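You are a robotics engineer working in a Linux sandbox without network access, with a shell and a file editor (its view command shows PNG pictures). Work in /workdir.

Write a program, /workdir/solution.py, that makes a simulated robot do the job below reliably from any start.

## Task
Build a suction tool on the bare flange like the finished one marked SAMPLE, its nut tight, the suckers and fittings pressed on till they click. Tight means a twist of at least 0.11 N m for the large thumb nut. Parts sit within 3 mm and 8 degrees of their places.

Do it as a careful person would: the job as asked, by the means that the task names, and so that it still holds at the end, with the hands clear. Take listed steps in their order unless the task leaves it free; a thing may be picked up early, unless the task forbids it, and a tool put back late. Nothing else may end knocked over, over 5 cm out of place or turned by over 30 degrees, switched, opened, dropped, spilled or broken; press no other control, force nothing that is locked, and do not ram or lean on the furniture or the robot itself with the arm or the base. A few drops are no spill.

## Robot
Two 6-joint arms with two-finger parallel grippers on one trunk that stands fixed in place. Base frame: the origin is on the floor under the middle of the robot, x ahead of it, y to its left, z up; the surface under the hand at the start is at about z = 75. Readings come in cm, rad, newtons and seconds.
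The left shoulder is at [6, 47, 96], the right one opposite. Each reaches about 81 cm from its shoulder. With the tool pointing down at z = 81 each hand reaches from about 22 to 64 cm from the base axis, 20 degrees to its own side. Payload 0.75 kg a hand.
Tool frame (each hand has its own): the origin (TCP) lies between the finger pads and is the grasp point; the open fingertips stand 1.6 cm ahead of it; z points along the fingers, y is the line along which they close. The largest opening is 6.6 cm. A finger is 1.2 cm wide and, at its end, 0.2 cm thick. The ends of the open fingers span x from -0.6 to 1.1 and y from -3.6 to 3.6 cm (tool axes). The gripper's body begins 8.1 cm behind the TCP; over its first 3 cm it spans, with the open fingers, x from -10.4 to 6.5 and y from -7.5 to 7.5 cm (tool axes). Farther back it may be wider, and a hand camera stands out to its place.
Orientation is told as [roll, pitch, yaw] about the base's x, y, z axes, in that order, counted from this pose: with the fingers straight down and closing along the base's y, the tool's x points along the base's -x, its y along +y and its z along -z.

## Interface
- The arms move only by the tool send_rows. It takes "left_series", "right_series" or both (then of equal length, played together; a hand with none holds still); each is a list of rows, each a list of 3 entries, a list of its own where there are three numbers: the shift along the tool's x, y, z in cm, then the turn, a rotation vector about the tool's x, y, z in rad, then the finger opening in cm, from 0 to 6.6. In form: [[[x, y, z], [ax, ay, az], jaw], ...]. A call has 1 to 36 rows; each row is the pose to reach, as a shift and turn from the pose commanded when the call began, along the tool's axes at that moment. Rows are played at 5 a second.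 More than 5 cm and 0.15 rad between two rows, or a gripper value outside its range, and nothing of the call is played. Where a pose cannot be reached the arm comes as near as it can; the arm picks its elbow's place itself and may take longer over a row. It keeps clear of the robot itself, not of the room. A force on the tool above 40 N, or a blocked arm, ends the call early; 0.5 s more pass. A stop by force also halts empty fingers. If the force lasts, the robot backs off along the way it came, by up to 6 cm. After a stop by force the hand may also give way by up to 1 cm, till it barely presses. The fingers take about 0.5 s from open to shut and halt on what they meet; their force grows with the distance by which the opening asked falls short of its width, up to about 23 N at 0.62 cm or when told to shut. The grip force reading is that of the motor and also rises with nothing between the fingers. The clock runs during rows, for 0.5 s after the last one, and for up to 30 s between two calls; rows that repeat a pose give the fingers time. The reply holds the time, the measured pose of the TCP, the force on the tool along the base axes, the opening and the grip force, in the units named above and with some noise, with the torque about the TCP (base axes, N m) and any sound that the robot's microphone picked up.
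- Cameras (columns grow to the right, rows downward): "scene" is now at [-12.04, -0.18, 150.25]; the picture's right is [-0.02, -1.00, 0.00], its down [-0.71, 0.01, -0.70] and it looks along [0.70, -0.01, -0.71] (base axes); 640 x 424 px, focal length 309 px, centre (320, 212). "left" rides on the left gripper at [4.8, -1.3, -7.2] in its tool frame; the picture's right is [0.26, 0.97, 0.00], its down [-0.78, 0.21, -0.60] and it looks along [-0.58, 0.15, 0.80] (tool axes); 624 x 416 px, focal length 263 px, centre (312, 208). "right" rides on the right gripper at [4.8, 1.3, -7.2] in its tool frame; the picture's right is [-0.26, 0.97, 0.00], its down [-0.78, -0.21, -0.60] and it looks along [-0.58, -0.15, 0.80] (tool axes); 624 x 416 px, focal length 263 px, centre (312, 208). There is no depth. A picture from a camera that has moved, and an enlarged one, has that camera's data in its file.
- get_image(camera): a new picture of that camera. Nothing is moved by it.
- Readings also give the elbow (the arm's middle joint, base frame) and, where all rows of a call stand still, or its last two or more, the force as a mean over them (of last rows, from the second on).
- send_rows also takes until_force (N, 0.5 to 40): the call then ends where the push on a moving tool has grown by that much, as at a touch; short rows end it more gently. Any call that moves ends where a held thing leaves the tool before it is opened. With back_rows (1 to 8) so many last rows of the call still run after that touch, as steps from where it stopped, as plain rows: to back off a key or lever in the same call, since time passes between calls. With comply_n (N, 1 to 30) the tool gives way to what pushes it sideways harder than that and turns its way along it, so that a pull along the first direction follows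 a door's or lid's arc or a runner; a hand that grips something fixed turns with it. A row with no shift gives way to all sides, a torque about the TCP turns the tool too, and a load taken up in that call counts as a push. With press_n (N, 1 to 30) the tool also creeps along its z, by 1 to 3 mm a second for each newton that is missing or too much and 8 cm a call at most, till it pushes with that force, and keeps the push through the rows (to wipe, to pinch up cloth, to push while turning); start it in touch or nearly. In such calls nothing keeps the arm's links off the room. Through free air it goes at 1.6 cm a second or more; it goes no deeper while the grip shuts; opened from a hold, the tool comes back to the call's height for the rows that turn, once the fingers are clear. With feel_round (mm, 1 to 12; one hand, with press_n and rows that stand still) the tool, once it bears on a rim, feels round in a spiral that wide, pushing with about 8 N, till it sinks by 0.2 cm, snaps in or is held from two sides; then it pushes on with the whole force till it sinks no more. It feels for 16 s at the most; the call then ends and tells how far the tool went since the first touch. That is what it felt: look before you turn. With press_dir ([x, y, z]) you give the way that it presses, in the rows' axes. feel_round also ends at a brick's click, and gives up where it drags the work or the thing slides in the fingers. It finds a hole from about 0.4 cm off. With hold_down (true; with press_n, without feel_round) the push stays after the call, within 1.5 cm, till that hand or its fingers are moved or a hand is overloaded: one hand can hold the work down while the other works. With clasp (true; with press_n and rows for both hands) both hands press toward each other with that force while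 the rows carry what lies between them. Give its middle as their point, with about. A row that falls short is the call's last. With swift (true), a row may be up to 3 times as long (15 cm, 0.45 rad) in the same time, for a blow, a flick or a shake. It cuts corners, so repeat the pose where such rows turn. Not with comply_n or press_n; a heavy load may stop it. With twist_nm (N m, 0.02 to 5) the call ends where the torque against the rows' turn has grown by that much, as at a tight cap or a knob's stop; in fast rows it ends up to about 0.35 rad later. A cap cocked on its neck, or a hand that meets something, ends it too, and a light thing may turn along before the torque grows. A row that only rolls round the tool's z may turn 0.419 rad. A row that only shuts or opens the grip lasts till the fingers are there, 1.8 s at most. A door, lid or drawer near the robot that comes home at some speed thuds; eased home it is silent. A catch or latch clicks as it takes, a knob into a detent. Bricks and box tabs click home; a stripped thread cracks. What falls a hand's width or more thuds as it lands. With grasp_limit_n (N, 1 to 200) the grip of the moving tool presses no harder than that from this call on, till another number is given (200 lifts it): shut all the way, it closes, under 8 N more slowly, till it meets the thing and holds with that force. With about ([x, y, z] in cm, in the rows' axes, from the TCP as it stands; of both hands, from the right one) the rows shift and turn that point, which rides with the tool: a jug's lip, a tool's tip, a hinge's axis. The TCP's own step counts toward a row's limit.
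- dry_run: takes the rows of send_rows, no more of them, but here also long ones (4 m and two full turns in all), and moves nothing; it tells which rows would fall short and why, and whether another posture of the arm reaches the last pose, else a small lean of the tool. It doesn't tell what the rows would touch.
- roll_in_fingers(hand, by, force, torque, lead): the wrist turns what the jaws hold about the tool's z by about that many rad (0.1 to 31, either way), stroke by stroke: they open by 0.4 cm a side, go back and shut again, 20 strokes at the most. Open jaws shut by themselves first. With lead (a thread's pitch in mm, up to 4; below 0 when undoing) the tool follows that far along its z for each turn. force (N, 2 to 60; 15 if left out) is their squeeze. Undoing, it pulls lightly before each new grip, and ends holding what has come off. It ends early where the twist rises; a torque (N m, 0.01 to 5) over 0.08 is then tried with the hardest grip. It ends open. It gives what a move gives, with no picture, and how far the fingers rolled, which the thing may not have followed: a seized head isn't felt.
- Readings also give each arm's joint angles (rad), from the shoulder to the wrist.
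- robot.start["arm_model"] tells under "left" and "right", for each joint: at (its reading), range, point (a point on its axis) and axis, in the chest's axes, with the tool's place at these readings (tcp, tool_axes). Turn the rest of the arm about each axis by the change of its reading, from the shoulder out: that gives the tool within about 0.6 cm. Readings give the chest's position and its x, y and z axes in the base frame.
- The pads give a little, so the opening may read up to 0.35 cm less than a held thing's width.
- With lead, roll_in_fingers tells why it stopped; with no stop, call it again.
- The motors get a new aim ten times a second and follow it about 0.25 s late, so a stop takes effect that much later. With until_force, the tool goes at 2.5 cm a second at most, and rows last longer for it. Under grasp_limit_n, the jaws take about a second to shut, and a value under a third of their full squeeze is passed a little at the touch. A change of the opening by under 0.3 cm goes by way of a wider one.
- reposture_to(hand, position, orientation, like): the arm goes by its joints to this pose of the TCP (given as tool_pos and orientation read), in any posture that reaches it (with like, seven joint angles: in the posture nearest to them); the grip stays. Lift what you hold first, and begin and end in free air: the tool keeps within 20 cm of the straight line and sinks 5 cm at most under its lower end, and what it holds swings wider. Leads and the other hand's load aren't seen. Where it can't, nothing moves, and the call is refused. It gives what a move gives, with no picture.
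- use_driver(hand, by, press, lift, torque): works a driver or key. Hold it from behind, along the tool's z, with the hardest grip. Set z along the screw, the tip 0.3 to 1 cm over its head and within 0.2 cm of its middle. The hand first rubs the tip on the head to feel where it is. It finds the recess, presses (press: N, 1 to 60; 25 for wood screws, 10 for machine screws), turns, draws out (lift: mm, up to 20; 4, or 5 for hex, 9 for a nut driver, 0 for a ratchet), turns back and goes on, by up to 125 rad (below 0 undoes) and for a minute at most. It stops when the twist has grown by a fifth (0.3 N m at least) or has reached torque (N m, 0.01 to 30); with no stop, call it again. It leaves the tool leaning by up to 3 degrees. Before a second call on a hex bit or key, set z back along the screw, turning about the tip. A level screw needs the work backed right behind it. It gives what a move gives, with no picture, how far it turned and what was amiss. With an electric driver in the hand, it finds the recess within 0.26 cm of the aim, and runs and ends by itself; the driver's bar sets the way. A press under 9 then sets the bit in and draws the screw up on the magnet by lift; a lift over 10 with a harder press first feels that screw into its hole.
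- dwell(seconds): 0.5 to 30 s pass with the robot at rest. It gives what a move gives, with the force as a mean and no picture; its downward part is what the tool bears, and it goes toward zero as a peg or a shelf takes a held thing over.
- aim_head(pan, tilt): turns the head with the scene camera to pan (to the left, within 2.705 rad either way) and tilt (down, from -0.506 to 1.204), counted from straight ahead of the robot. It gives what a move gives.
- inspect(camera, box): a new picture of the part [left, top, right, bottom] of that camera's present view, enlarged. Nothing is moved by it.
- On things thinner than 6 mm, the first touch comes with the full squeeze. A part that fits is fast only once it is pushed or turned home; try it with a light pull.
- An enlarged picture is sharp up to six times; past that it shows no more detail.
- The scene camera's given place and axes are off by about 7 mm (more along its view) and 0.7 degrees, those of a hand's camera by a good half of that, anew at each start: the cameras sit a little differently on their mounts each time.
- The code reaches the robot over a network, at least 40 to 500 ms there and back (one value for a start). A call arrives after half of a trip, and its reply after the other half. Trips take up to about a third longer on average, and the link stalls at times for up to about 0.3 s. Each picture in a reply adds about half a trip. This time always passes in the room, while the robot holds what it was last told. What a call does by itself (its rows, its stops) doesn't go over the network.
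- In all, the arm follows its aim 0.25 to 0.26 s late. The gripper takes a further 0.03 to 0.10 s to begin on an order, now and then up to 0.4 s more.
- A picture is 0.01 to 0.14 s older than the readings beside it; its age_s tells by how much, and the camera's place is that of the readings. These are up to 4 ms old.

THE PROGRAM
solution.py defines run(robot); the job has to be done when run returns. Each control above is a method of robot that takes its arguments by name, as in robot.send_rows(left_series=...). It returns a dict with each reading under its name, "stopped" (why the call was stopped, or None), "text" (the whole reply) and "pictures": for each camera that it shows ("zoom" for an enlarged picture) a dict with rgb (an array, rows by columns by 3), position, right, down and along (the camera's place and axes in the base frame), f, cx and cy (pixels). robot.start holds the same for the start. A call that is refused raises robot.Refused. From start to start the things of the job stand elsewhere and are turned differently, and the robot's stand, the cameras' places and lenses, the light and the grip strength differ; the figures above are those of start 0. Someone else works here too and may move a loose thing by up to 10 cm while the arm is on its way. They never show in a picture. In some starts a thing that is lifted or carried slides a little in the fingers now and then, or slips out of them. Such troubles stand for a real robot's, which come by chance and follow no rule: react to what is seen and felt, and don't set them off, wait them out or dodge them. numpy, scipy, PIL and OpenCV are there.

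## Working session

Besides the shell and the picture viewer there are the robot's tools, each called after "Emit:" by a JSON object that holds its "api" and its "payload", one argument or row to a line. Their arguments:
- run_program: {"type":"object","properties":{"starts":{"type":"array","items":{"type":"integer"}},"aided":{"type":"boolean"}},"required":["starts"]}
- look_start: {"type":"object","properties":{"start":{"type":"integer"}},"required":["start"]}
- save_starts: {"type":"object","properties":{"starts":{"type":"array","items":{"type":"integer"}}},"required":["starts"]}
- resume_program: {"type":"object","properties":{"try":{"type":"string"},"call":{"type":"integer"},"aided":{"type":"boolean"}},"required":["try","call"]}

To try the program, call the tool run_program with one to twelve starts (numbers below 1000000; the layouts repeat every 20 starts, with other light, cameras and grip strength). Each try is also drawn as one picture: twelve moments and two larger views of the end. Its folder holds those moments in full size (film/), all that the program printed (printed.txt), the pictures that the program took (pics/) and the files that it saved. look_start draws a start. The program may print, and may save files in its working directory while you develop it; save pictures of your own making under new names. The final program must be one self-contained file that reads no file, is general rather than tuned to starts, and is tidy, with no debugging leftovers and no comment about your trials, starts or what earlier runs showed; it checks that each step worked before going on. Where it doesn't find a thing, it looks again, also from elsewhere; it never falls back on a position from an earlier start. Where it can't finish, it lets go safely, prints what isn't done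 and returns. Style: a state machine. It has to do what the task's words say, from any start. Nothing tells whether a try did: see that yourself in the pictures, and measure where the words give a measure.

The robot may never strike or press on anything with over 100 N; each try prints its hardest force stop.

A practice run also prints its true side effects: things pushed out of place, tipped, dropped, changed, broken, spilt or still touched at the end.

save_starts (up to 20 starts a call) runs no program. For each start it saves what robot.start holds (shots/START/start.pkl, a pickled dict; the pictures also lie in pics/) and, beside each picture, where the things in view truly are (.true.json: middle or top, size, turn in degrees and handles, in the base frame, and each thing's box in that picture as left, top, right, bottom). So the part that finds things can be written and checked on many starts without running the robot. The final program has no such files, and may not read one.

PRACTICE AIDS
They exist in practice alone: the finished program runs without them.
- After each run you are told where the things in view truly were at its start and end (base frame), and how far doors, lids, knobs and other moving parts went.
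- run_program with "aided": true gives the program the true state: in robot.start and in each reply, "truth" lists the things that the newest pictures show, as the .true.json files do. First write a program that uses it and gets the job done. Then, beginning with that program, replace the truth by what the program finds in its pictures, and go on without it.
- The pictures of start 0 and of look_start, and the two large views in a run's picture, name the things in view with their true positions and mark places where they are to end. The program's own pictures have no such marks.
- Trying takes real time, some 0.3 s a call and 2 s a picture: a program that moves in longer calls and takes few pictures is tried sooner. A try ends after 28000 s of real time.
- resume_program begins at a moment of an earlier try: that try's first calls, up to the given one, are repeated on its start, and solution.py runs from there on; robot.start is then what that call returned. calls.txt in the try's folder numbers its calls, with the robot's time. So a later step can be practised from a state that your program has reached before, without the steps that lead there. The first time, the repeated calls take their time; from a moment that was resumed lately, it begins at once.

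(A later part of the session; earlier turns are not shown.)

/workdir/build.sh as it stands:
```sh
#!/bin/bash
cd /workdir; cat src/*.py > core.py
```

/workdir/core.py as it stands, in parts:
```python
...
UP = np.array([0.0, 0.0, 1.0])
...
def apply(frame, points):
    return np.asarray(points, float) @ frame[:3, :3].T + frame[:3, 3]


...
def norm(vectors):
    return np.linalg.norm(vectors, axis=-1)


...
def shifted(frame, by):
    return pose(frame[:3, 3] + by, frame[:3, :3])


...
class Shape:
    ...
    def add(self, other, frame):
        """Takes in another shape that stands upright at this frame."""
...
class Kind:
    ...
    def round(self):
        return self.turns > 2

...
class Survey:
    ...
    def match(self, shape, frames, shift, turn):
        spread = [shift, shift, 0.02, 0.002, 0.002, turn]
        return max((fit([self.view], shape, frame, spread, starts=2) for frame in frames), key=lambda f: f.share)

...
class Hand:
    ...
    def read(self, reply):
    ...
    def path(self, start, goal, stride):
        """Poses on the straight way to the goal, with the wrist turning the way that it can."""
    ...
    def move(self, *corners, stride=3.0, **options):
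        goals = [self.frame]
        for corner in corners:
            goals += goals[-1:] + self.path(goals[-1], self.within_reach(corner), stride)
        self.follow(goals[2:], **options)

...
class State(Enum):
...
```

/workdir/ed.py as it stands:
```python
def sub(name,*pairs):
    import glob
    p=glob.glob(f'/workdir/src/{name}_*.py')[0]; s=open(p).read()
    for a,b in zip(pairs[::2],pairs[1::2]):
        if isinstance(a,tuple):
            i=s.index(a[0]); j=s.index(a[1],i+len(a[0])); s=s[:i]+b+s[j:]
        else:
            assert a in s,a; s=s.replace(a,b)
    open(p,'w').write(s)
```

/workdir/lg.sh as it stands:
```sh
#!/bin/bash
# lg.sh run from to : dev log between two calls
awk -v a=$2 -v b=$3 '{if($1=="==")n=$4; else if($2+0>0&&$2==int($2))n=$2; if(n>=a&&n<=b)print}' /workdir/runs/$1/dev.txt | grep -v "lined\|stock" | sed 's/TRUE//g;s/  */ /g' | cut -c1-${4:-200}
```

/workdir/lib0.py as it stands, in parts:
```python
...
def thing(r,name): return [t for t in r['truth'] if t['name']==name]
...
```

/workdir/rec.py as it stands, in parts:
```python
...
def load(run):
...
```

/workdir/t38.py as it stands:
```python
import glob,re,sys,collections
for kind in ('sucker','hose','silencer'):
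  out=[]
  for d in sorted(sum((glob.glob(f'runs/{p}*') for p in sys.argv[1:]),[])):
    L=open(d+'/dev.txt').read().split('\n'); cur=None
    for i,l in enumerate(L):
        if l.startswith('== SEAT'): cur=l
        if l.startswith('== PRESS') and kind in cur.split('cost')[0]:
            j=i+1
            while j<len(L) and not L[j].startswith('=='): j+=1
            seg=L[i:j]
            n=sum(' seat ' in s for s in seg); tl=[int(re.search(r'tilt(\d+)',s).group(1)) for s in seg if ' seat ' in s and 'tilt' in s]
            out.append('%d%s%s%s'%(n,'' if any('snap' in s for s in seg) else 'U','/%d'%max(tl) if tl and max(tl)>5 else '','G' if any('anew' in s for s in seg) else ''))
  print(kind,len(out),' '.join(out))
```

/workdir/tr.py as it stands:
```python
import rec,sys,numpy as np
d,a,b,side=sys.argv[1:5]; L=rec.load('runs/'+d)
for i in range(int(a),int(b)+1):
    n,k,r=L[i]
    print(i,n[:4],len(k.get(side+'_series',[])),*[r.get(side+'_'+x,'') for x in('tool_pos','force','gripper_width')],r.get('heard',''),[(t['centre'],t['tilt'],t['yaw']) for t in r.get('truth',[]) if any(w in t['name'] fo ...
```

```bash
cd /workdir && ./lg.sh 032_start940002 262 290 260; python3 tr.py 032_start940002 268 279 right nut | cut -c1-200; python3 - <<'E'
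import rec,numpy as np
L=rec.load('runs/032_start940002')
print(np.array([r[0]+r[1] for r in L[274][1]['right_series']]).round(2)); print(L[274][2]['stopped']); print([ (i,L[i][2].get('clock')) for i in range(270,280)])
E
./lg.sh 032_start940002 80 110 200
```

```text
== CHECK call 262 t 353.0 real 563 
 sight 263 flange 0.60/846 [34.7 0.14 75. ] [ -0.02 0.1 -88.61] fla [35.2, 1.2] z75.0 tilt0 yaw-90.0
 onflange white cross arm 0.81/121 0.75/137 [ 0.05 -0.01 -0.03] [-1.75 -0.8 -0.26]
== PICK call 263 t 353.0 real 565 right thumb nut cost 0.4 lean 8 head -1 [28.05 -7.45 74.99] -> [34.7 0.15 81.8 ] thumb nut on the stud
 sight 266 thumb 0.74/92 [27.75 -7.36 74.98] [ 0.01 0. 60. ] thu [28.5, -6.6] z75.0 tilt0 yaw151.0
 sight 268 thumb 0.72/92 [27.74 -7.39 74.98] [ 0. 0.01 60. ] thu [28.5, -6.6] z75.0 tilt0 yaw151.0
 held 0.75/89 [ 0.17 -0.04 0.99] [-6. -0.] w2.40 Fz -4.3
== SEAT call 273 t 371.6 real 589 right thumb nut cost 0.3 lean 6 head 3 [27.75 -7.46 76.65] -> [34.7 0.15 81.8 ] thumb nut on the stud
 !! 274 {'stopped': 'stopped in row 11 (right hand): the held thing left the tool; the commanded pose is now the measured one'}
PRINT 274 SEAT: stopped in row 11 (right hand): the held thing left the tool; the commanded pose is now the measured one 
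== RECOVER call 274 t 375.1 real 594 
 release 274 [0.02 0.15 3.41] [0.2 0.1 0.2] Fz -1.0
 !! 275 {'heard': 'thud'}
== SURVEY call 278 t 380.9 real 600 
== CHECK call 287 t 386.7 real 620 
 sight 289 flange 0.71/932 [34.46 0.37 75.02] [ 0.5 0.04 -90.68] fla [35.2, 1.2] z75.0 tilt0 yaw-90.0
 onflange thumb nut 0.21/92 0.21/92 [-0.08 0.04 0.47] [-0.95 0.57 -0. ]
268 insp 0     [([28.5, -6.6, 75.7], 0, 151.0)]
269 send 3 [28.23, -6.02, 77.85] [1.7, 0.5, 2.7] 4.22  [([28.5, -6.6, 75.7], 0, 151.0)]
270 send 3 [28.2, -6.07, 77.17] [-1.7, -3.0, 3.0] 4.22  [([28.5, -6.6, 75.7], 0, 151.0)]
271 send 6 [28.2, -6.06, 77.04] [-0.7, -4.3, 2.3] 2.4  [([28.5, -6.5, 75.7], 0, 151.0)]
272 send 4 [28.16, -6.11, 78.83] [-0.2, -1.5, -4.3] 2.4  [([28.5, -6.6, 77.4], 0, 151.0)]
273 insp 0     [([28.5, -6.6, 77.4], 0, 151.0)]
274 send 11 [34.84, 1.76, 87.29] [-2.1, -2.0, -1.0] 0.0  [([14.9, 4.6, 49.5], 108, -57.0)]
275 send 1 [34.87, 1.8, 87.25] [1.5, 5.0, 1.0] 0.0 thud [([30.6, -8.7, 3.8], 95, -173.0)]
276 send 4 [34.78, 1.67, 87.2] [-1.9, -3.6, 0.0] 3.6  [([105.0, 15.1, 1.3], 90, 19.0)]
277 send 5 [34.71, 1.54, 89.6] [0.1, -0.8, -4.4] 3.6  [([158.3, 36.7, 1.4], 114, -113.0)]
278 send 6 [34.61, 1.41, 91.15] [-1.2, -0.1, -3.5] 3.6  [([157.0, 38.2, 0.7], 180, -46.0)]
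279 send 19 [31.01, -40.77, 104.22] [4.0, 0.9, 0.9] 3.6  [([157.0, 38.2, 0.7], 180, -46.0)]
[[-5.000e-01  1.500e-01 -2.570e+00 -0.000e+00  0.000e+00 -0.000e+00]
 [-9.600e-01  2.600e-01 -5.100e+00 -0.000e+00  0.000e+00 -0.000e+00]
 [-1.420e+00  3.600e-01 -7.630e+00 -1.000e-02  0.000e+00 -1.000e-02]
 [-1.420e+00  3.600e-01 -7.630e+00 -1.000e-02  0.000e+00 -1.000e-02]
 [-3.490e+00 -5.400e-01 -6.210e+00 -0.000e+00  3.000e-02 -1.000e-02]
 [-6.020e+00 -1.030e+00 -5.950e+00 -1.000e-02  3.000e-02 -2.000e-02]
 [-8.540e+00 -1.530e+00 -5.690e+00 -1.000e-02  4.000e-02 -3.000e-02]
 [-1.105e+01 -2.030e+00 -5.450e+00 -1.000e-02  4.000e-02 -4.000e-02]
 [-1.105e+01 -2.030e+00 -5.450e+00 -1.000e-02  4.000e-02 -4.000e-02]
 [-1.105e+01 -2.030e+00 -5.450e+00 -1.000e-02  4.000e-02 -4.000e-02]
 [-1.105e+01 -2.030e+00 -5.450e+00 -1.000e-02  4.000e-02 -4.000e-02]]
stopped in row 11 (right hand): the held thing left the tool; the commanded pose is now the measured one
[(270, 368.4), (271, 370.2), (272, 371.6), (273, None), (274, 375.1), (275, 375.9), (276, 377.5), (277, 379.1), (278, 380.9), (279, 385.5)]
== SEAT call 80 t 134.3 real 188 right hose fitting cost 3.5 lean 8 head -61 [43.42 -2.62 75.88] -> [31.97 3.48 75.75] hose fitting in AIR IN
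 seat 83 held 0.80/110 [ 0.1 -0.06 0.87] [-7.5 -0.1] w1.66 | fl 0.87/222 err [ 0.06 -0.23 3.51] [-0. -0.6 2.2] Fz 2.3 hos [32.6, 4.4] z79.3 tilt0 yaw-31.0 fla [35.6, 1.0] z75.0 tilt0 yaw-89.0
 seat 86 held 0.83/110 [ 0.11 -0.06 0.87] [-7.6 -0.1] w1.66 | fl 0.86/212 err [0.13 0.09 1.35] [ 0.1 -0.2 -0. ] Fz 1.3 hos [32.6, 4.7] z77.1 tilt0 yaw-33.0 fla [35.6, 1.0] z75.0 tilt0 yaw-89.0
 wiggle 90 0.2 [0.1 0.2 0.76] Fz 5.6
 seat 93 held 0.71/110 [ 0.11 -0.06 0.86] [-7.5 -0.1] w1.66 | fl 0.83/187 err [0.03 0.05 0.21] [ 0.5 0.3 -1.3] Fz 1.4 hos [32.3, 4.5] z76.0 tilt1 yaw-32.0 fla [35.4, 1.0] z75.0 tilt0 yaw-88.0
== PRESS call 93 t 149.3 real 218 
 !! 95 {'heard': 'snap'}
 release 95 [0.04 0.02 0.01] [ 0.4 0.4 -0.5] Fz 3.6
 !! 97 {'heard': 'pop'}
== CHECK call 98 t 157.1 real 227 
 sight 99 flange 0.78/255 [34.7 0.06 74.97] [ -0.35 0.18 -88.48] fla [35.4, 1.0] z75.0 tilt0 yaw-88.0
 onflange hose fitting 0.80/110 0.81/132 [-0.04 0.01 0.09] [ 0.23 -0.25 -0. ]
== PICK call 99 t 157.1 real 228 left hose fitting cost -0.5 lean 1 head 12 [31.61 3.62 75.75] -> [31.61 3.62 75.75] hose fitting in AIR IN
 sight 102 hose f 0.73/139 [31.73 3.36 75.74] [ -0.58 -0.1 -43.48] hos [32.2, 4.5] z75.8 tilt0 yaw-32.0
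 sight 104 hose f 0.77/133 [31.7 3.35 75.76] [ -0.56 -0.16 -43.48] hos [32.2, 4.5] z75.8 tilt0 yaw-32.0
PRINT 107 MUTED
 held 0.71/110 [ 0.11 -0.06 0.86] [-7.5 -0.1] w1.66 Fz 3.7
== SEAT call 107 t 174.8 real 248 left hose fitting cost -0.5 lean 1 head 12 [31.61 3.62 75.75] -> [31.61 3.62 75.75] hose fitting in AIR IN
 seat 109 held 0.77/101 [ 0.31 -0. 1.11] [-0.6 0.2] w1.68 | fl 0.73/203 err [-0.02 0.03 0. ] [ 0.2 -0.2 -1.8] Fz 3.7 hos [32.3, 4.5] z75.8 tilt0 yaw-33.0 fla [35.4, 1.0] z75.0 tilt0 yaw-88.0
== PRESS call 109 t 174.8 real 250 
```

View /workdir/runs/032_start940002/film.png

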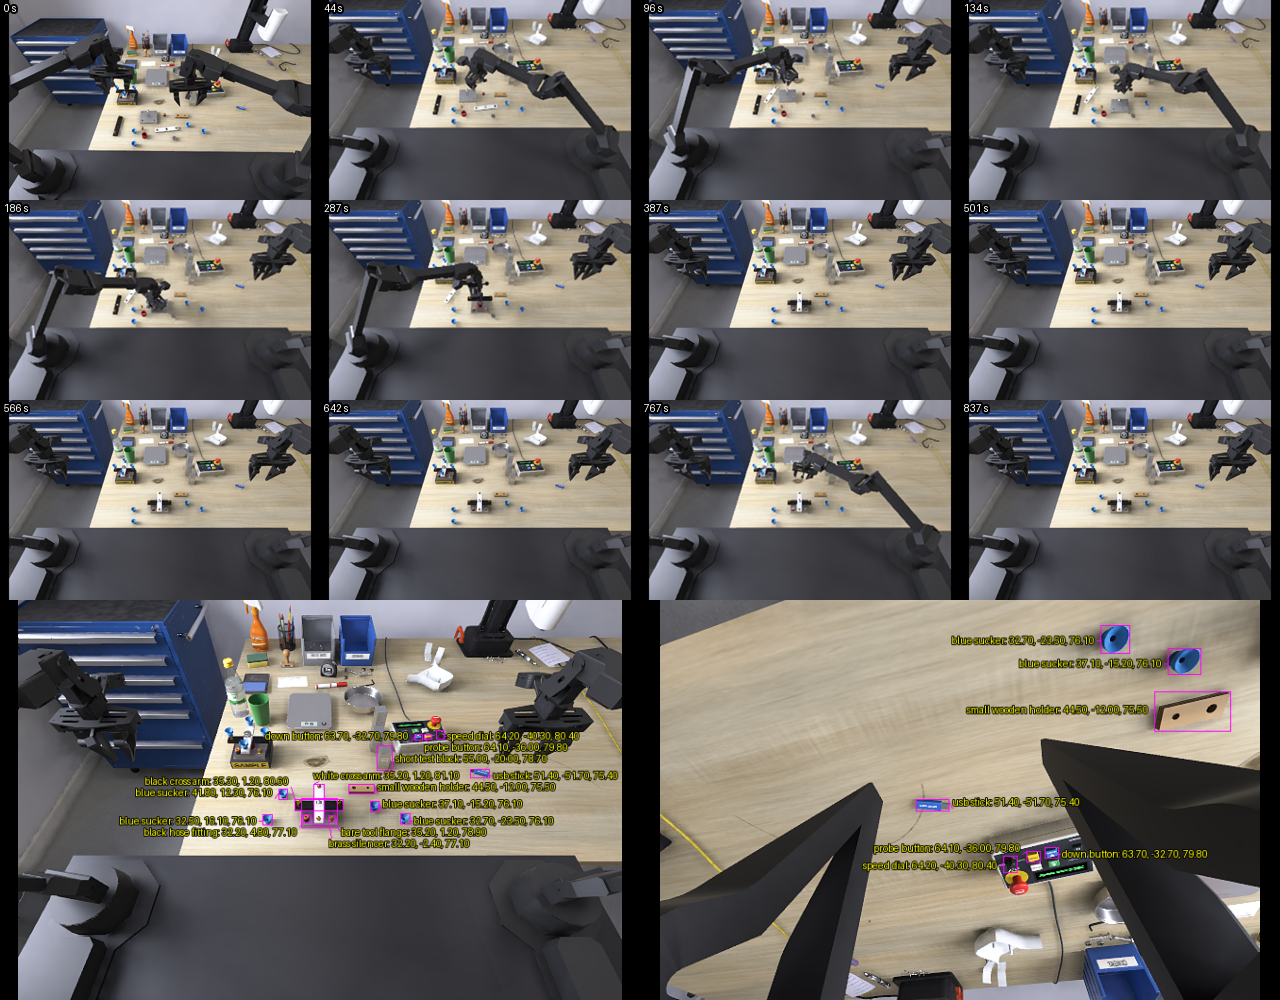

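```bash
cd /workdir && python3 tr.py 032_start940002 88 99 right hose | grep -v insp | cut -c1-200; grep -c "'pop\|pop'" runs/0*/dev.txt | grep -v ":0"; python3 - <<'E'
import rec,glob,collections,numpy as np
C=collections.Counter()
for d in sorted(glob.glob('/workdir/runs/0[23]*')):
    try: L=rec.load(d)
    except Exception: continue
    for i,(n,k,r) in enumerate(L):
        if r.get('heard'): C[n,str(r['heard'])]+=1
print(C)
L=rec.load('/workdir/runs/032_start940002'); print(L[97][2]['text'][:900]); print([t for t in L[97][2]['truth'] if 'hose' in t['name']])
E
```

```text
88 send 2 [32.01, 5.19, 79.57] [-4.4, -8.8, 0.8] 1.66  [([32.5, 4.6, 78.3], 0, -33.0)]
89 send 5 [32.07, 5.4, 79.06] [1.1, 1.5, 6.6] 1.66  [([32.6, 4.8, 77.8], 0, -33.0)]
90 send 2 [32.08, 5.4, 79.06] [-1.6, -2.2, 5.6] 1.66  [([32.6, 4.8, 77.8], 0, -33.0)]
91 send 17 [31.74, 5.12, 78.49] [-1.9, -5.3, 1.4] 1.66  [([32.3, 4.5, 77.3], 1, -32.0)]
94 send 2 [31.73, 5.1, 78.44] [-5.5, -11.6, 2.2] 1.66  [([32.3, 4.5, 77.2], 1, -32.0)]
95 send 4 [31.75, 5.13, 78.29] [-1.9, -5.8, 3.6] 1.66 snap [([32.3, 4.5, 77.1], 1, -32.0)]
96 send 2 [31.7, 5.1, 78.3] [1.1, 3.2, 0.9] 1.66  [([32.2, 4.5, 77.1], 0, -32.0)]
97 send 4 [31.64, 5.0, 78.21] [-1.0, -1.7, -0.1] 2.93 pop [([32.2, 4.5, 77.0], 0, -32.0)]
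98 send 5 [31.63, 5.08, 81.12] [1.7, 3.7, -4.2] 2.93  [([32.2, 4.5, 77.0], 0, -32.0)]
runs/019_start13/dev.txt:1
runs/019_start14/dev.txt:1
runs/019_start900002/dev.txt:1
runs/020_start16/dev.txt:1
runs/020_start910000/dev.txt:1
runs/020_start910003/dev.txt:1
runs/020_start910018/dev.txt:1
runs/023_start31/dev.txt:1
runs/031_start42/dev.txt:1
runs/031_start54/dev.txt:2
runs/032_start940002/dev.txt:1
Counter({('send_rows', 'snap'): 272, ('send_rows', 'pop'): 9, ('send_rows', 'thud'): 4, ('send_rows', 'thud, thud'): 1})
clock: 155.5
left_tool_pos: [31.15, 42.74, 104.37]
left_orientation: [-0.061, 0.055, 0.009]
left_force: [1.3, -0.9, -0.1]
left_mean force: [1.24, -0.52, 0.05]
left_wrist_torque: [0.03, -0.01, 0.06]
left_gripper_width: 1.92
left_grasp_force: 0.1
left_joint angles: [0.113, -0.311, 0.0, 1.953, 0.068, 1.546, 0.12]
left_elbow: [2.5, 47.41, 126.39]
right_tool_pos: [31.64, 5.0, 78.21]
right_orientation: [0.04, -0.115, 0.01]
right_force: [-1.0, -1.7, -0.1]
right_mean force: [1.35, 2.29, -0.29]
right_wrist_torque: [-0.08, 0.05, 0.0]
right_gripper_width: 2.93
right_grasp_force: 0.1
right_joint angles: [1.143, 0.963, 0.0, 0.953, -0.096, 1.141, 1.164]
right_elbow: [17.6, -21.49, 108.2]
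right joints allow a turn about the tool's z of: [1.745, -4.189]
chest position: [-0.01, -0.0, 96.01]
chest axes: [[1.0, 0.0, 0.0], [0.0, 1.0, 0.0], [0.0, 0.0, 1.0]]
head pan, tilt: [0.0, 0.951]
heard: pop
[{'name': 'black hose fitting', 'centre': [32.2, 4.5, 77.0], 'size': [1.8, 1.8, 2.5], 'yaw': -32.0, 'tilt': 0, 'foot_top_z': [75.8, 78.3]}]
```

```bash
cd /workdir && python3 t38.py 01[6-9] 02[0-8] 2>&1 | cut -c1-900; for r in 019_start13 019_start14 019_start900002 020_start16 020_start910000 020_start910003 020_start910018 023_start31; do echo "--- $r"; grep -B4 -A3 "pop'" runs/$r/dev.txt | grep -v lined | sed 's/TRUE//g;s/  */ /g;s/held.*err//' | cut -c1-110; done
```

```text
Traceback (most recent call last):
  File "/workdir/t38.py", line 5, in <module>
    L=open(d+'/dev.txt').read().split('\n'); cur=None
      ~~~~^^^^^^^^^^^^^^
FileNotFoundError: [Errno 2] No such file or directory: 'runs/022_start100/dev.txt'
--- 019_start13
 seat 640  [ 0.02 0.01 -0.3 ] [-0.4 -1.2 0.8] Fz 12.6 suc [25.7, 2.2] z81.0 tilt3 yaw152.0 fla [30.2, 5.9] z75
PRINT 640 SEAT: the sucker does not go home 
== RECOVER call 640 t 1094.4 real 1535 
== SURVEY call 641 t 1098.4 real 1542 
 !! 642 {'heard': 'pop'}
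 stock True [('flang', [34.2, -14.6]), ('sucke', [36.1, -24.1])]
== SEAT call 650 t 1103.6 real 1566 right sucker cost -0.3 lean 3 head 39 [ 36.06 -24.12 81.17] -> [ 33.73 -20
 seat 653  [0.26 0.72 3.32] [-0.3 0.3 -1.2] Fz 0.7 suc [31.7, -20.2] z84.8 tilt1 yaw-163.0 fla [32.8, -14.9] z
--- 019_start14
 seat 426  [ 0.11 0.05 -0.24] [-1.6 -0.5 0.7] Fz 13.0 suc [27.9, 6.2] z80.9 tilt5 yaw21.0 fla [33.2, 3.8] z75.
PRINT 426 SEAT: the sucker does not go home 
== RECOVER call 426 t 715.0 real 974 
== SURVEY call 427 t 718.9 real 980 
 !! 428 {'heard': 'pop'}
 stock False [('flang', [33.4, 13.1]), ('sucke', [42.6, 8.9]), ('sucke', [38.6, -10.3]), ('sucke', [44.2, 14.6
== SEAT call 436 t 723.6 real 999 left sucker cost 5.1 lean 9 head -18 [36.02 23.94 81.46] -> [32.31 18.63 81.
 seat 439  [-0.02 0.19 3.63] [ 3.8 -1.2 0.7] Fz -1.1 suc [33.9, 18.4] z84.9 tilt4 yaw0.0 fla [34.7, 12.8] z75.
--- 019_start900002
 wiggle 279 0.2 [1.57 0.13 1.04] Fz 15.9
 wiggle 281 0.35 [1.48 0.13 0.98] Fz 16.8
 wiggle 283 0.5 [1.37 0.13 0.95] Fz 17.0
 !! 284 {'heard': 'pop'}
 !! 285 {'right hand out of reach, approached as far as the arm can': "row 2 (row 2: the arm would meet the ro
 seat 287  [ 0.66 -0.04 2.08] [ 2.5 0.3 -1.8] Fz 10.4 hos [30.8, 5.5] z75.7 tilt7 yaw40.0 fla [34.0, 2.0] z75.
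 !! 288 {'right hand out of reach, approached as far as the arm can': "row 1 (row 1: the arm would meet the ro
--- 020_start16
 wiggle 115 0.2 [-0.1 0.15 0.75] Fz 4.0
 seat 118  [-0.05 -0.07 0.13] [-0.8 0.3 1.8] Fz 3.2 hos [40.8, 4.1] z75.9 tilt1 yaw-46.0 fla [36.9, 1.4] z75.0
== PRESS call 118 t 230.9 real 263 
 !! 120 {'heard': 'snap'}
 !! 121 {'heard': 'pop'}
 seat 124  [-0.02 -0.04 0.08] [-0.5 0.7 -0.1] Fz 8.6 hos [40.8, 4.1] z75.8 tilt1 yaw-48.0 fla [36.9, 1.4] z75.
PRINT 128 grip higher
--- 020_start910000
 !! 198 {'right hand out of reach, approached as far as the arm can': 'row 1 (row 1: joint 4, 6 at its end (1 
 !! 199 {'heard': 'snap'}
 release 199 [ 0.06 0.03 -0.12] [ -0.1 -4.8 -11. ] Fz 15.0
 !! 202 {'heard': 'pop'}
== PICK call 202 t 313.5 real 410 right red collar cost 2.7 lean 8 head -124 [43.55 -4.78 74.98] -> [37.07 0.8
 !! 203 {'right hand out of reach, approached as far as the arm can': 'row 9 (row 9: joint 4 at its end (1 is 
PRINT 204 PICK: the red collar is not where it was seen 0.00/0 0.00/0
--- 020_start910003
== PRESS call 137 t 286.9 real 346 
 !! 138 {'heard': 'snap'}
 release 138 [0.04 0.13 0.04] [ 0.7 -3. 0.5] Fz 9.1
 !! 140 {'heard': 'pop'}
PRINT 141 TOPPLE silencer
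== PICK call 141 t 296.2 real 356 right silencer cost 8.8 lean 45 head -83 [ 32.63 -36.35 75. ] -> [ 39.77 -33
 sight 143 silenc 0.72/93 [ 33.27 -37. 74.95] [ 0.03 -0.06 -60. ] sil [34.1, -37.3] z75.0 tilt0 yaw-145.0
--- 020_start910018
 seat 202  [-0. -0.01 -0.07] [ 1. 0.6 -0.6] Fz 11.8 sil [27.9, 1.7] z75.8 tilt0 yaw-82.0 fla [31.9, -0.7] z75.
 seat 205  [ 0. -0.02 -0.08] [ 1.1 0.8 -0.5] Fz 10.9 sil [27.9, 1.7] z75.8 tilt0 yaw-82.0 fla [31.9, -0.7] z75
 !! 209 {'heard': 'pop'}
PRINT 209 grip higher
 !! 210 {'heard': 'snap'}
--- 023_start31
 seat 62  [ 0.12 -0.02 0.03] [0.2 0.8 1.1] Fz 3.1 hos [32.1, 7.9] z75.9 tilt1 yaw-125.0 fla [28.8, 4.5] z75.0 
 !! 63 {'heard': 'snap'}
 release 63 [ 0.01 0. -0.04] [0.2 0.5 0. ] Fz 3.2
 !! 65 {'heard': 'pop'}
== CHECK call 66 t 99.7 real 180 
 sight 67 flange 0.68/145 [28.22 5.55 75.04] [ 0.08 0.01 -173.41] fla [28.7, 4.5] z75.0 tilt0 yaw-174.0
 onflange hose fitting 0.65/132 0.60/132 [-0.1 -0.07 0.03] [ 0.69 1.05 -0. ]
```

```bash
cd /workdir && grep -n "stock" runs/032_start940002/dev.txt | tail -3 | cut -c1-260; ./lg.sh 032_start940002 450 470 170; python3 - <<'E'
import rec,glob
L=rec.load('/workdir/runs/031_start42')
print([i for i,(n,k,r) in enumerate(L) if n!='send_rows' and ('snap' in r.get('text','') or 'heard' in r.get('text',''))]); print(L[126][2]['text'][:300])
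E
```

```text
218:  stock True [('flang', [34.8, 0.3]), ('sucke', [32.2, -24.4]), ('sucke', [24.2, 14.3]), ('sucke', [36.6, -16.0]), ('sucke', [32.0, 15.2]), ('thumb', [54.8, -1.0], 90)]
222:  stock True [('flang', [34.8, 0.3]), ('sucke', [32.2, -24.4]), ('sucke', [24.3, 14.3]), ('sucke', [36.6, -16.0]), ('sucke', [32.0, 15.2])]
224:  stock True [('flang', [34.8, 0.3]), ('sucke', [32.2, -24.4]), ('sucke', [24.3, 14.3]), ('sucke', [36.6, -16.0]), ('sucke', [32.0, 15.2]), ('thumb', [23.5, 11.6], 90)]
PRINT 453 examined PLAN [24.02 13.24] t90 [0.57 0.55 0.34] 
== PICK call 453 t 804.8 real 1267 left thumb nut cost 21.5 lean 8 head -29 [24.06 12.55 76.19] -> [40.1 9.69 76.19] 
 sight 455 thumb 0.59/34 [23.84 12.57 76.19] [ 8.31 56.69 -98.18] 
 sight 457 thumb 0.55/33 [23.77 12.54 76.2 ] [ 8.32 56.69 -98.14] 
 held 0.29/87 0.43/87 0.45/87 [0.15 0.05 1.29] [51.5 -0.9] w2.30 Fz -4.4
== PUT_DOWN call 462 t 820.1 real 1289 left thumb nut cost 2.1 lean 26 head -77 [23.64 12.9 77.68] -> [40.1 9.69 76.19] 
 release 466 [-0.23 0.07 -0.07] [-0.1 -0.1 -0.3] Fz 4.8
== FINISH call 469 t 831.8 real 1312 
PRINT 470 Not done: thumb nut on the stud, first sucker on the black arm, second sucker on the black arm, first sucker on the white arm, second sucker on the white arm, n
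END call 470 t 837.1 real 1319 pics 231 cpu 233 MB 264
[]
1.79 times; it has an f, cx and cy of its own
```

```bash
cd /workdir && python3 - <<'E'
from ed import sub
sub('g','''        if share < SEEN + 0.15 * (not thing.kind.round):
            return State.SURVEY
''','''        others = [other for other in self.bench.loose if not other.doubtful]
        taken = any(norm(other.middle - apply(frame, thing.kind.middle)) < 1.5 for other in others)
        if taken or share < SEEN + 0.15 * (not thing.kind.round):
            return State.SURVEY
''')
E
cat > t41.py <<'E'
"""where things ended after they left the fingers"""
import rec,glob,re,numpy as np,sys,os
for d in sorted(sum([glob.glob(f'/workdir/runs/{a}*') for a in sys.argv[1:]],[])):
    if not os.path.exists(d+'/dev.txt'): continue
    T=open(d+'/dev.txt').read()
    if 'left the tool' not in T: continue
    L=rec.load(d); cur=None
    if L[0][2].get('clock',1)>0: continue
    for l in T.split('\n'):
        m=re.match(r'== (\w+) call (\d+).* (left|right) (.*) cost',l)
        if m: cur=m
        if '!!' in l and 'left the tool' in l and cur:
            i=int(l.split()[1]); nm={'hose fitting':'hose','red collar':'collar','thumb nut':'nut'}.get(cur[4],cur[4]); r=L[i][2]; at=np.array(r[cur[3]+'_tool_pos'])
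            def f(k,near):
                c=[t for t in L[min(k,len(L)-1)][2].get('truth',[]) if nm in t['name']]
                return min(c,key=lambda t:np.linalg.norm(t['centre']-near)) if c else None
            a=f(i-1,at); b=f(i+2,at)
            print(d.split('/')[-1][:16],i,cur[1],nm,'tcp',at.round(0),'->',b and (b['centre'],b['tilt']))
E
python3 t41.py 0 | cut -c1-120
```

```text
018_start1 214 SEAT white cross arm tcp [39. 12. 86.] -> ([44.7, 14.6, 75.9], 132)
020_start1 142 PUT_DOWN black cross arm tcp [39. 10. 78.] -> ([39.5, 14.5, 76.6], 0)
020_start910003 671 PICK sucker tcp [ 37. -31.  79.] -> ([35.1, -32.2, 76.0], 75)
020_start910003 672 PICK sucker tcp [ 37. -31.  79.] -> ([35.1, -32.2, 76.0], 75)
020_start910003 723 PICK sucker tcp [ 37. -31.  79.] -> ([35.1, -32.2, 76.0], 75)
020_start910003 776 PICK sucker tcp [ 37. -31.  79.] -> ([35.2, -32.2, 76.0], 75)
023_start30 172 SEAT black cross arm tcp [37. 21. 86.] -> ([37.0, 21.7, 76.6], 0)
029_start41 262 PICK nut tcp [ 30. -22.  79.] -> ([29.4, -21.4, 75.7], 0)
029_start42 89 PICK flange tcp [44. 10. 85.] -> ([43.1, 8.8, 78.9], 0)
029_start44 157 PICK black cross arm tcp [29. 33. 79.] -> ([29.3, 33.2, 76.6], 0)
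031_start52 157 SEAT black cross arm tcp [40.  9. 86.] -> ([39.8, 11.9, 76.6], 0)
031_start53 45 PUT_DOWN flange tcp [40.  5. 88.] -> ([46.4, -5.1, 78.9], 0)
031_start58 221 SEAT white cross arm tcp [ 34. -32.  86.] -> ([34.6, -29.9, 76.1], 0)
032_start940002 274 SEAT nut tcp [35.  2. 87.] -> ([105.0, 15.1, 1.3], 90)
```

```bash
cd /workdir && python3 - <<'E'
from ed import sub
sub('g','''"""Takes the hand and its load over everything on the way, and as far down to the goal as is clear."""''',
'''"""Takes the hand over everything on the way, and as far down to the goal as is clear.

        A load is carried low until it has to climb, so that it would not fall far.
        """''',
('''        hand.move(*(shifted(frame, max(height - frame[2, 3], 0) * UP)''','''    def withdraw'''),
'''        low = hand.frame[2, 3] + 2.5
        climb = np.argmax(clear > low) - 1 if load else 0
        corners = [shifted(frame, (low - frame[2, 3]) * UP) for frame in way[[0, climb]] if climb > 0]
        for frame, height in ((corners[-1] if corners else way[0], clear.max()), (goal, clear.max()), (goal, clear[-1])):
            corners.append(shifted(frame, max(height - frame[2, 3], 0) * UP))
        hand.move(*corners, rest=rest)

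''')
E
./build.sh; python3 -m pyflakes core.py 2>&1 | head; awk 'length>125' core.py | wc -l; awk '{if(length>m)m=length}END{print m}' core.py; python3 - <<'E'
import ast,re,collections
s=open('/workdir/core.py').read(); t=ast.parse(s)
names=set()
for n in ast.walk(t):
    if isinstance(n,(ast.FunctionDef,ast.ClassDef)): names.add(n.name)
    if isinstance(n,ast.Name) and isinstance(n.ctx,ast.Store): names.add(n.id)
    if isinstance(n,ast.Attribute) and isinstance(n.ctx,ast.Store): names.add(n.attr)
    if isinstance(n,ast.alias): names.add((n.asname or n.name).split('.')[0])
    if isinstance(n,ast.arg): names.add(n.arg)
C=collections.Counter(re.findall(r'\w+',s))
print([n for n in names if C[n]<2])
for f in ast.walk(t):
    if isinstance(f,ast.FunctionDef):
        st={n.id for n in ast.walk(f) if isinstance(n,ast.Name) and isinstance(n.ctx,ast.Store)}|{a.arg for a in f.args.args}
        ld={n.id for n in ast.walk(f) if isinstance(n,ast.Name) and isinstance(n.ctx,ast.Load)}
        if st-ld-{'_','self'}: print(f.name,st-ld)
E
sed -n 1,40p core.py
```

```text
python3.13: No module named pyflakes
2
127
['recover', 'press', 'check', 'tighten', 'calibrate', 'examine', 'finish']
"""Builds the suction tool on the bare flange.

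The parts are found by colour in the head camera and measured by fitting the edges of their
shapes in the hand cameras. Each arm first calibrates itself on its own fingers and on the
flange. A state machine then fetches, seats and checks one part after the other.
Lengths are in cm, angles in rad, poses are 4 x 4 matrices.
"""
from collections import Counter
from contextlib import suppress
from dataclasses import dataclass, replace
from enum import Enum, auto
from functools import cached_property, lru_cache

import cv2
import numpy as np
from scipy.optimize import least_squares, linear_sum_assignment
from scipy.spatial import ConvexHull
from scipy.spatial.transform import Rotation

BENCH = 75.0
UP = np.array([0.0, 0.0, 1.0])


# ---------------------------------------------------------------- geometry

def pose(position=(0, 0, 0), axes=None):
    out = np.eye(4)
    out[:3, 3] = position
    if axes is not None:
        out[:3, :3] = axes
    return out


def rot(vector):
    return cv2.Rodrigues(np.array(vector, float))[0]


def rotvec(axes):
    return Rotation.from_matrix(axes).as_rotvec()
```

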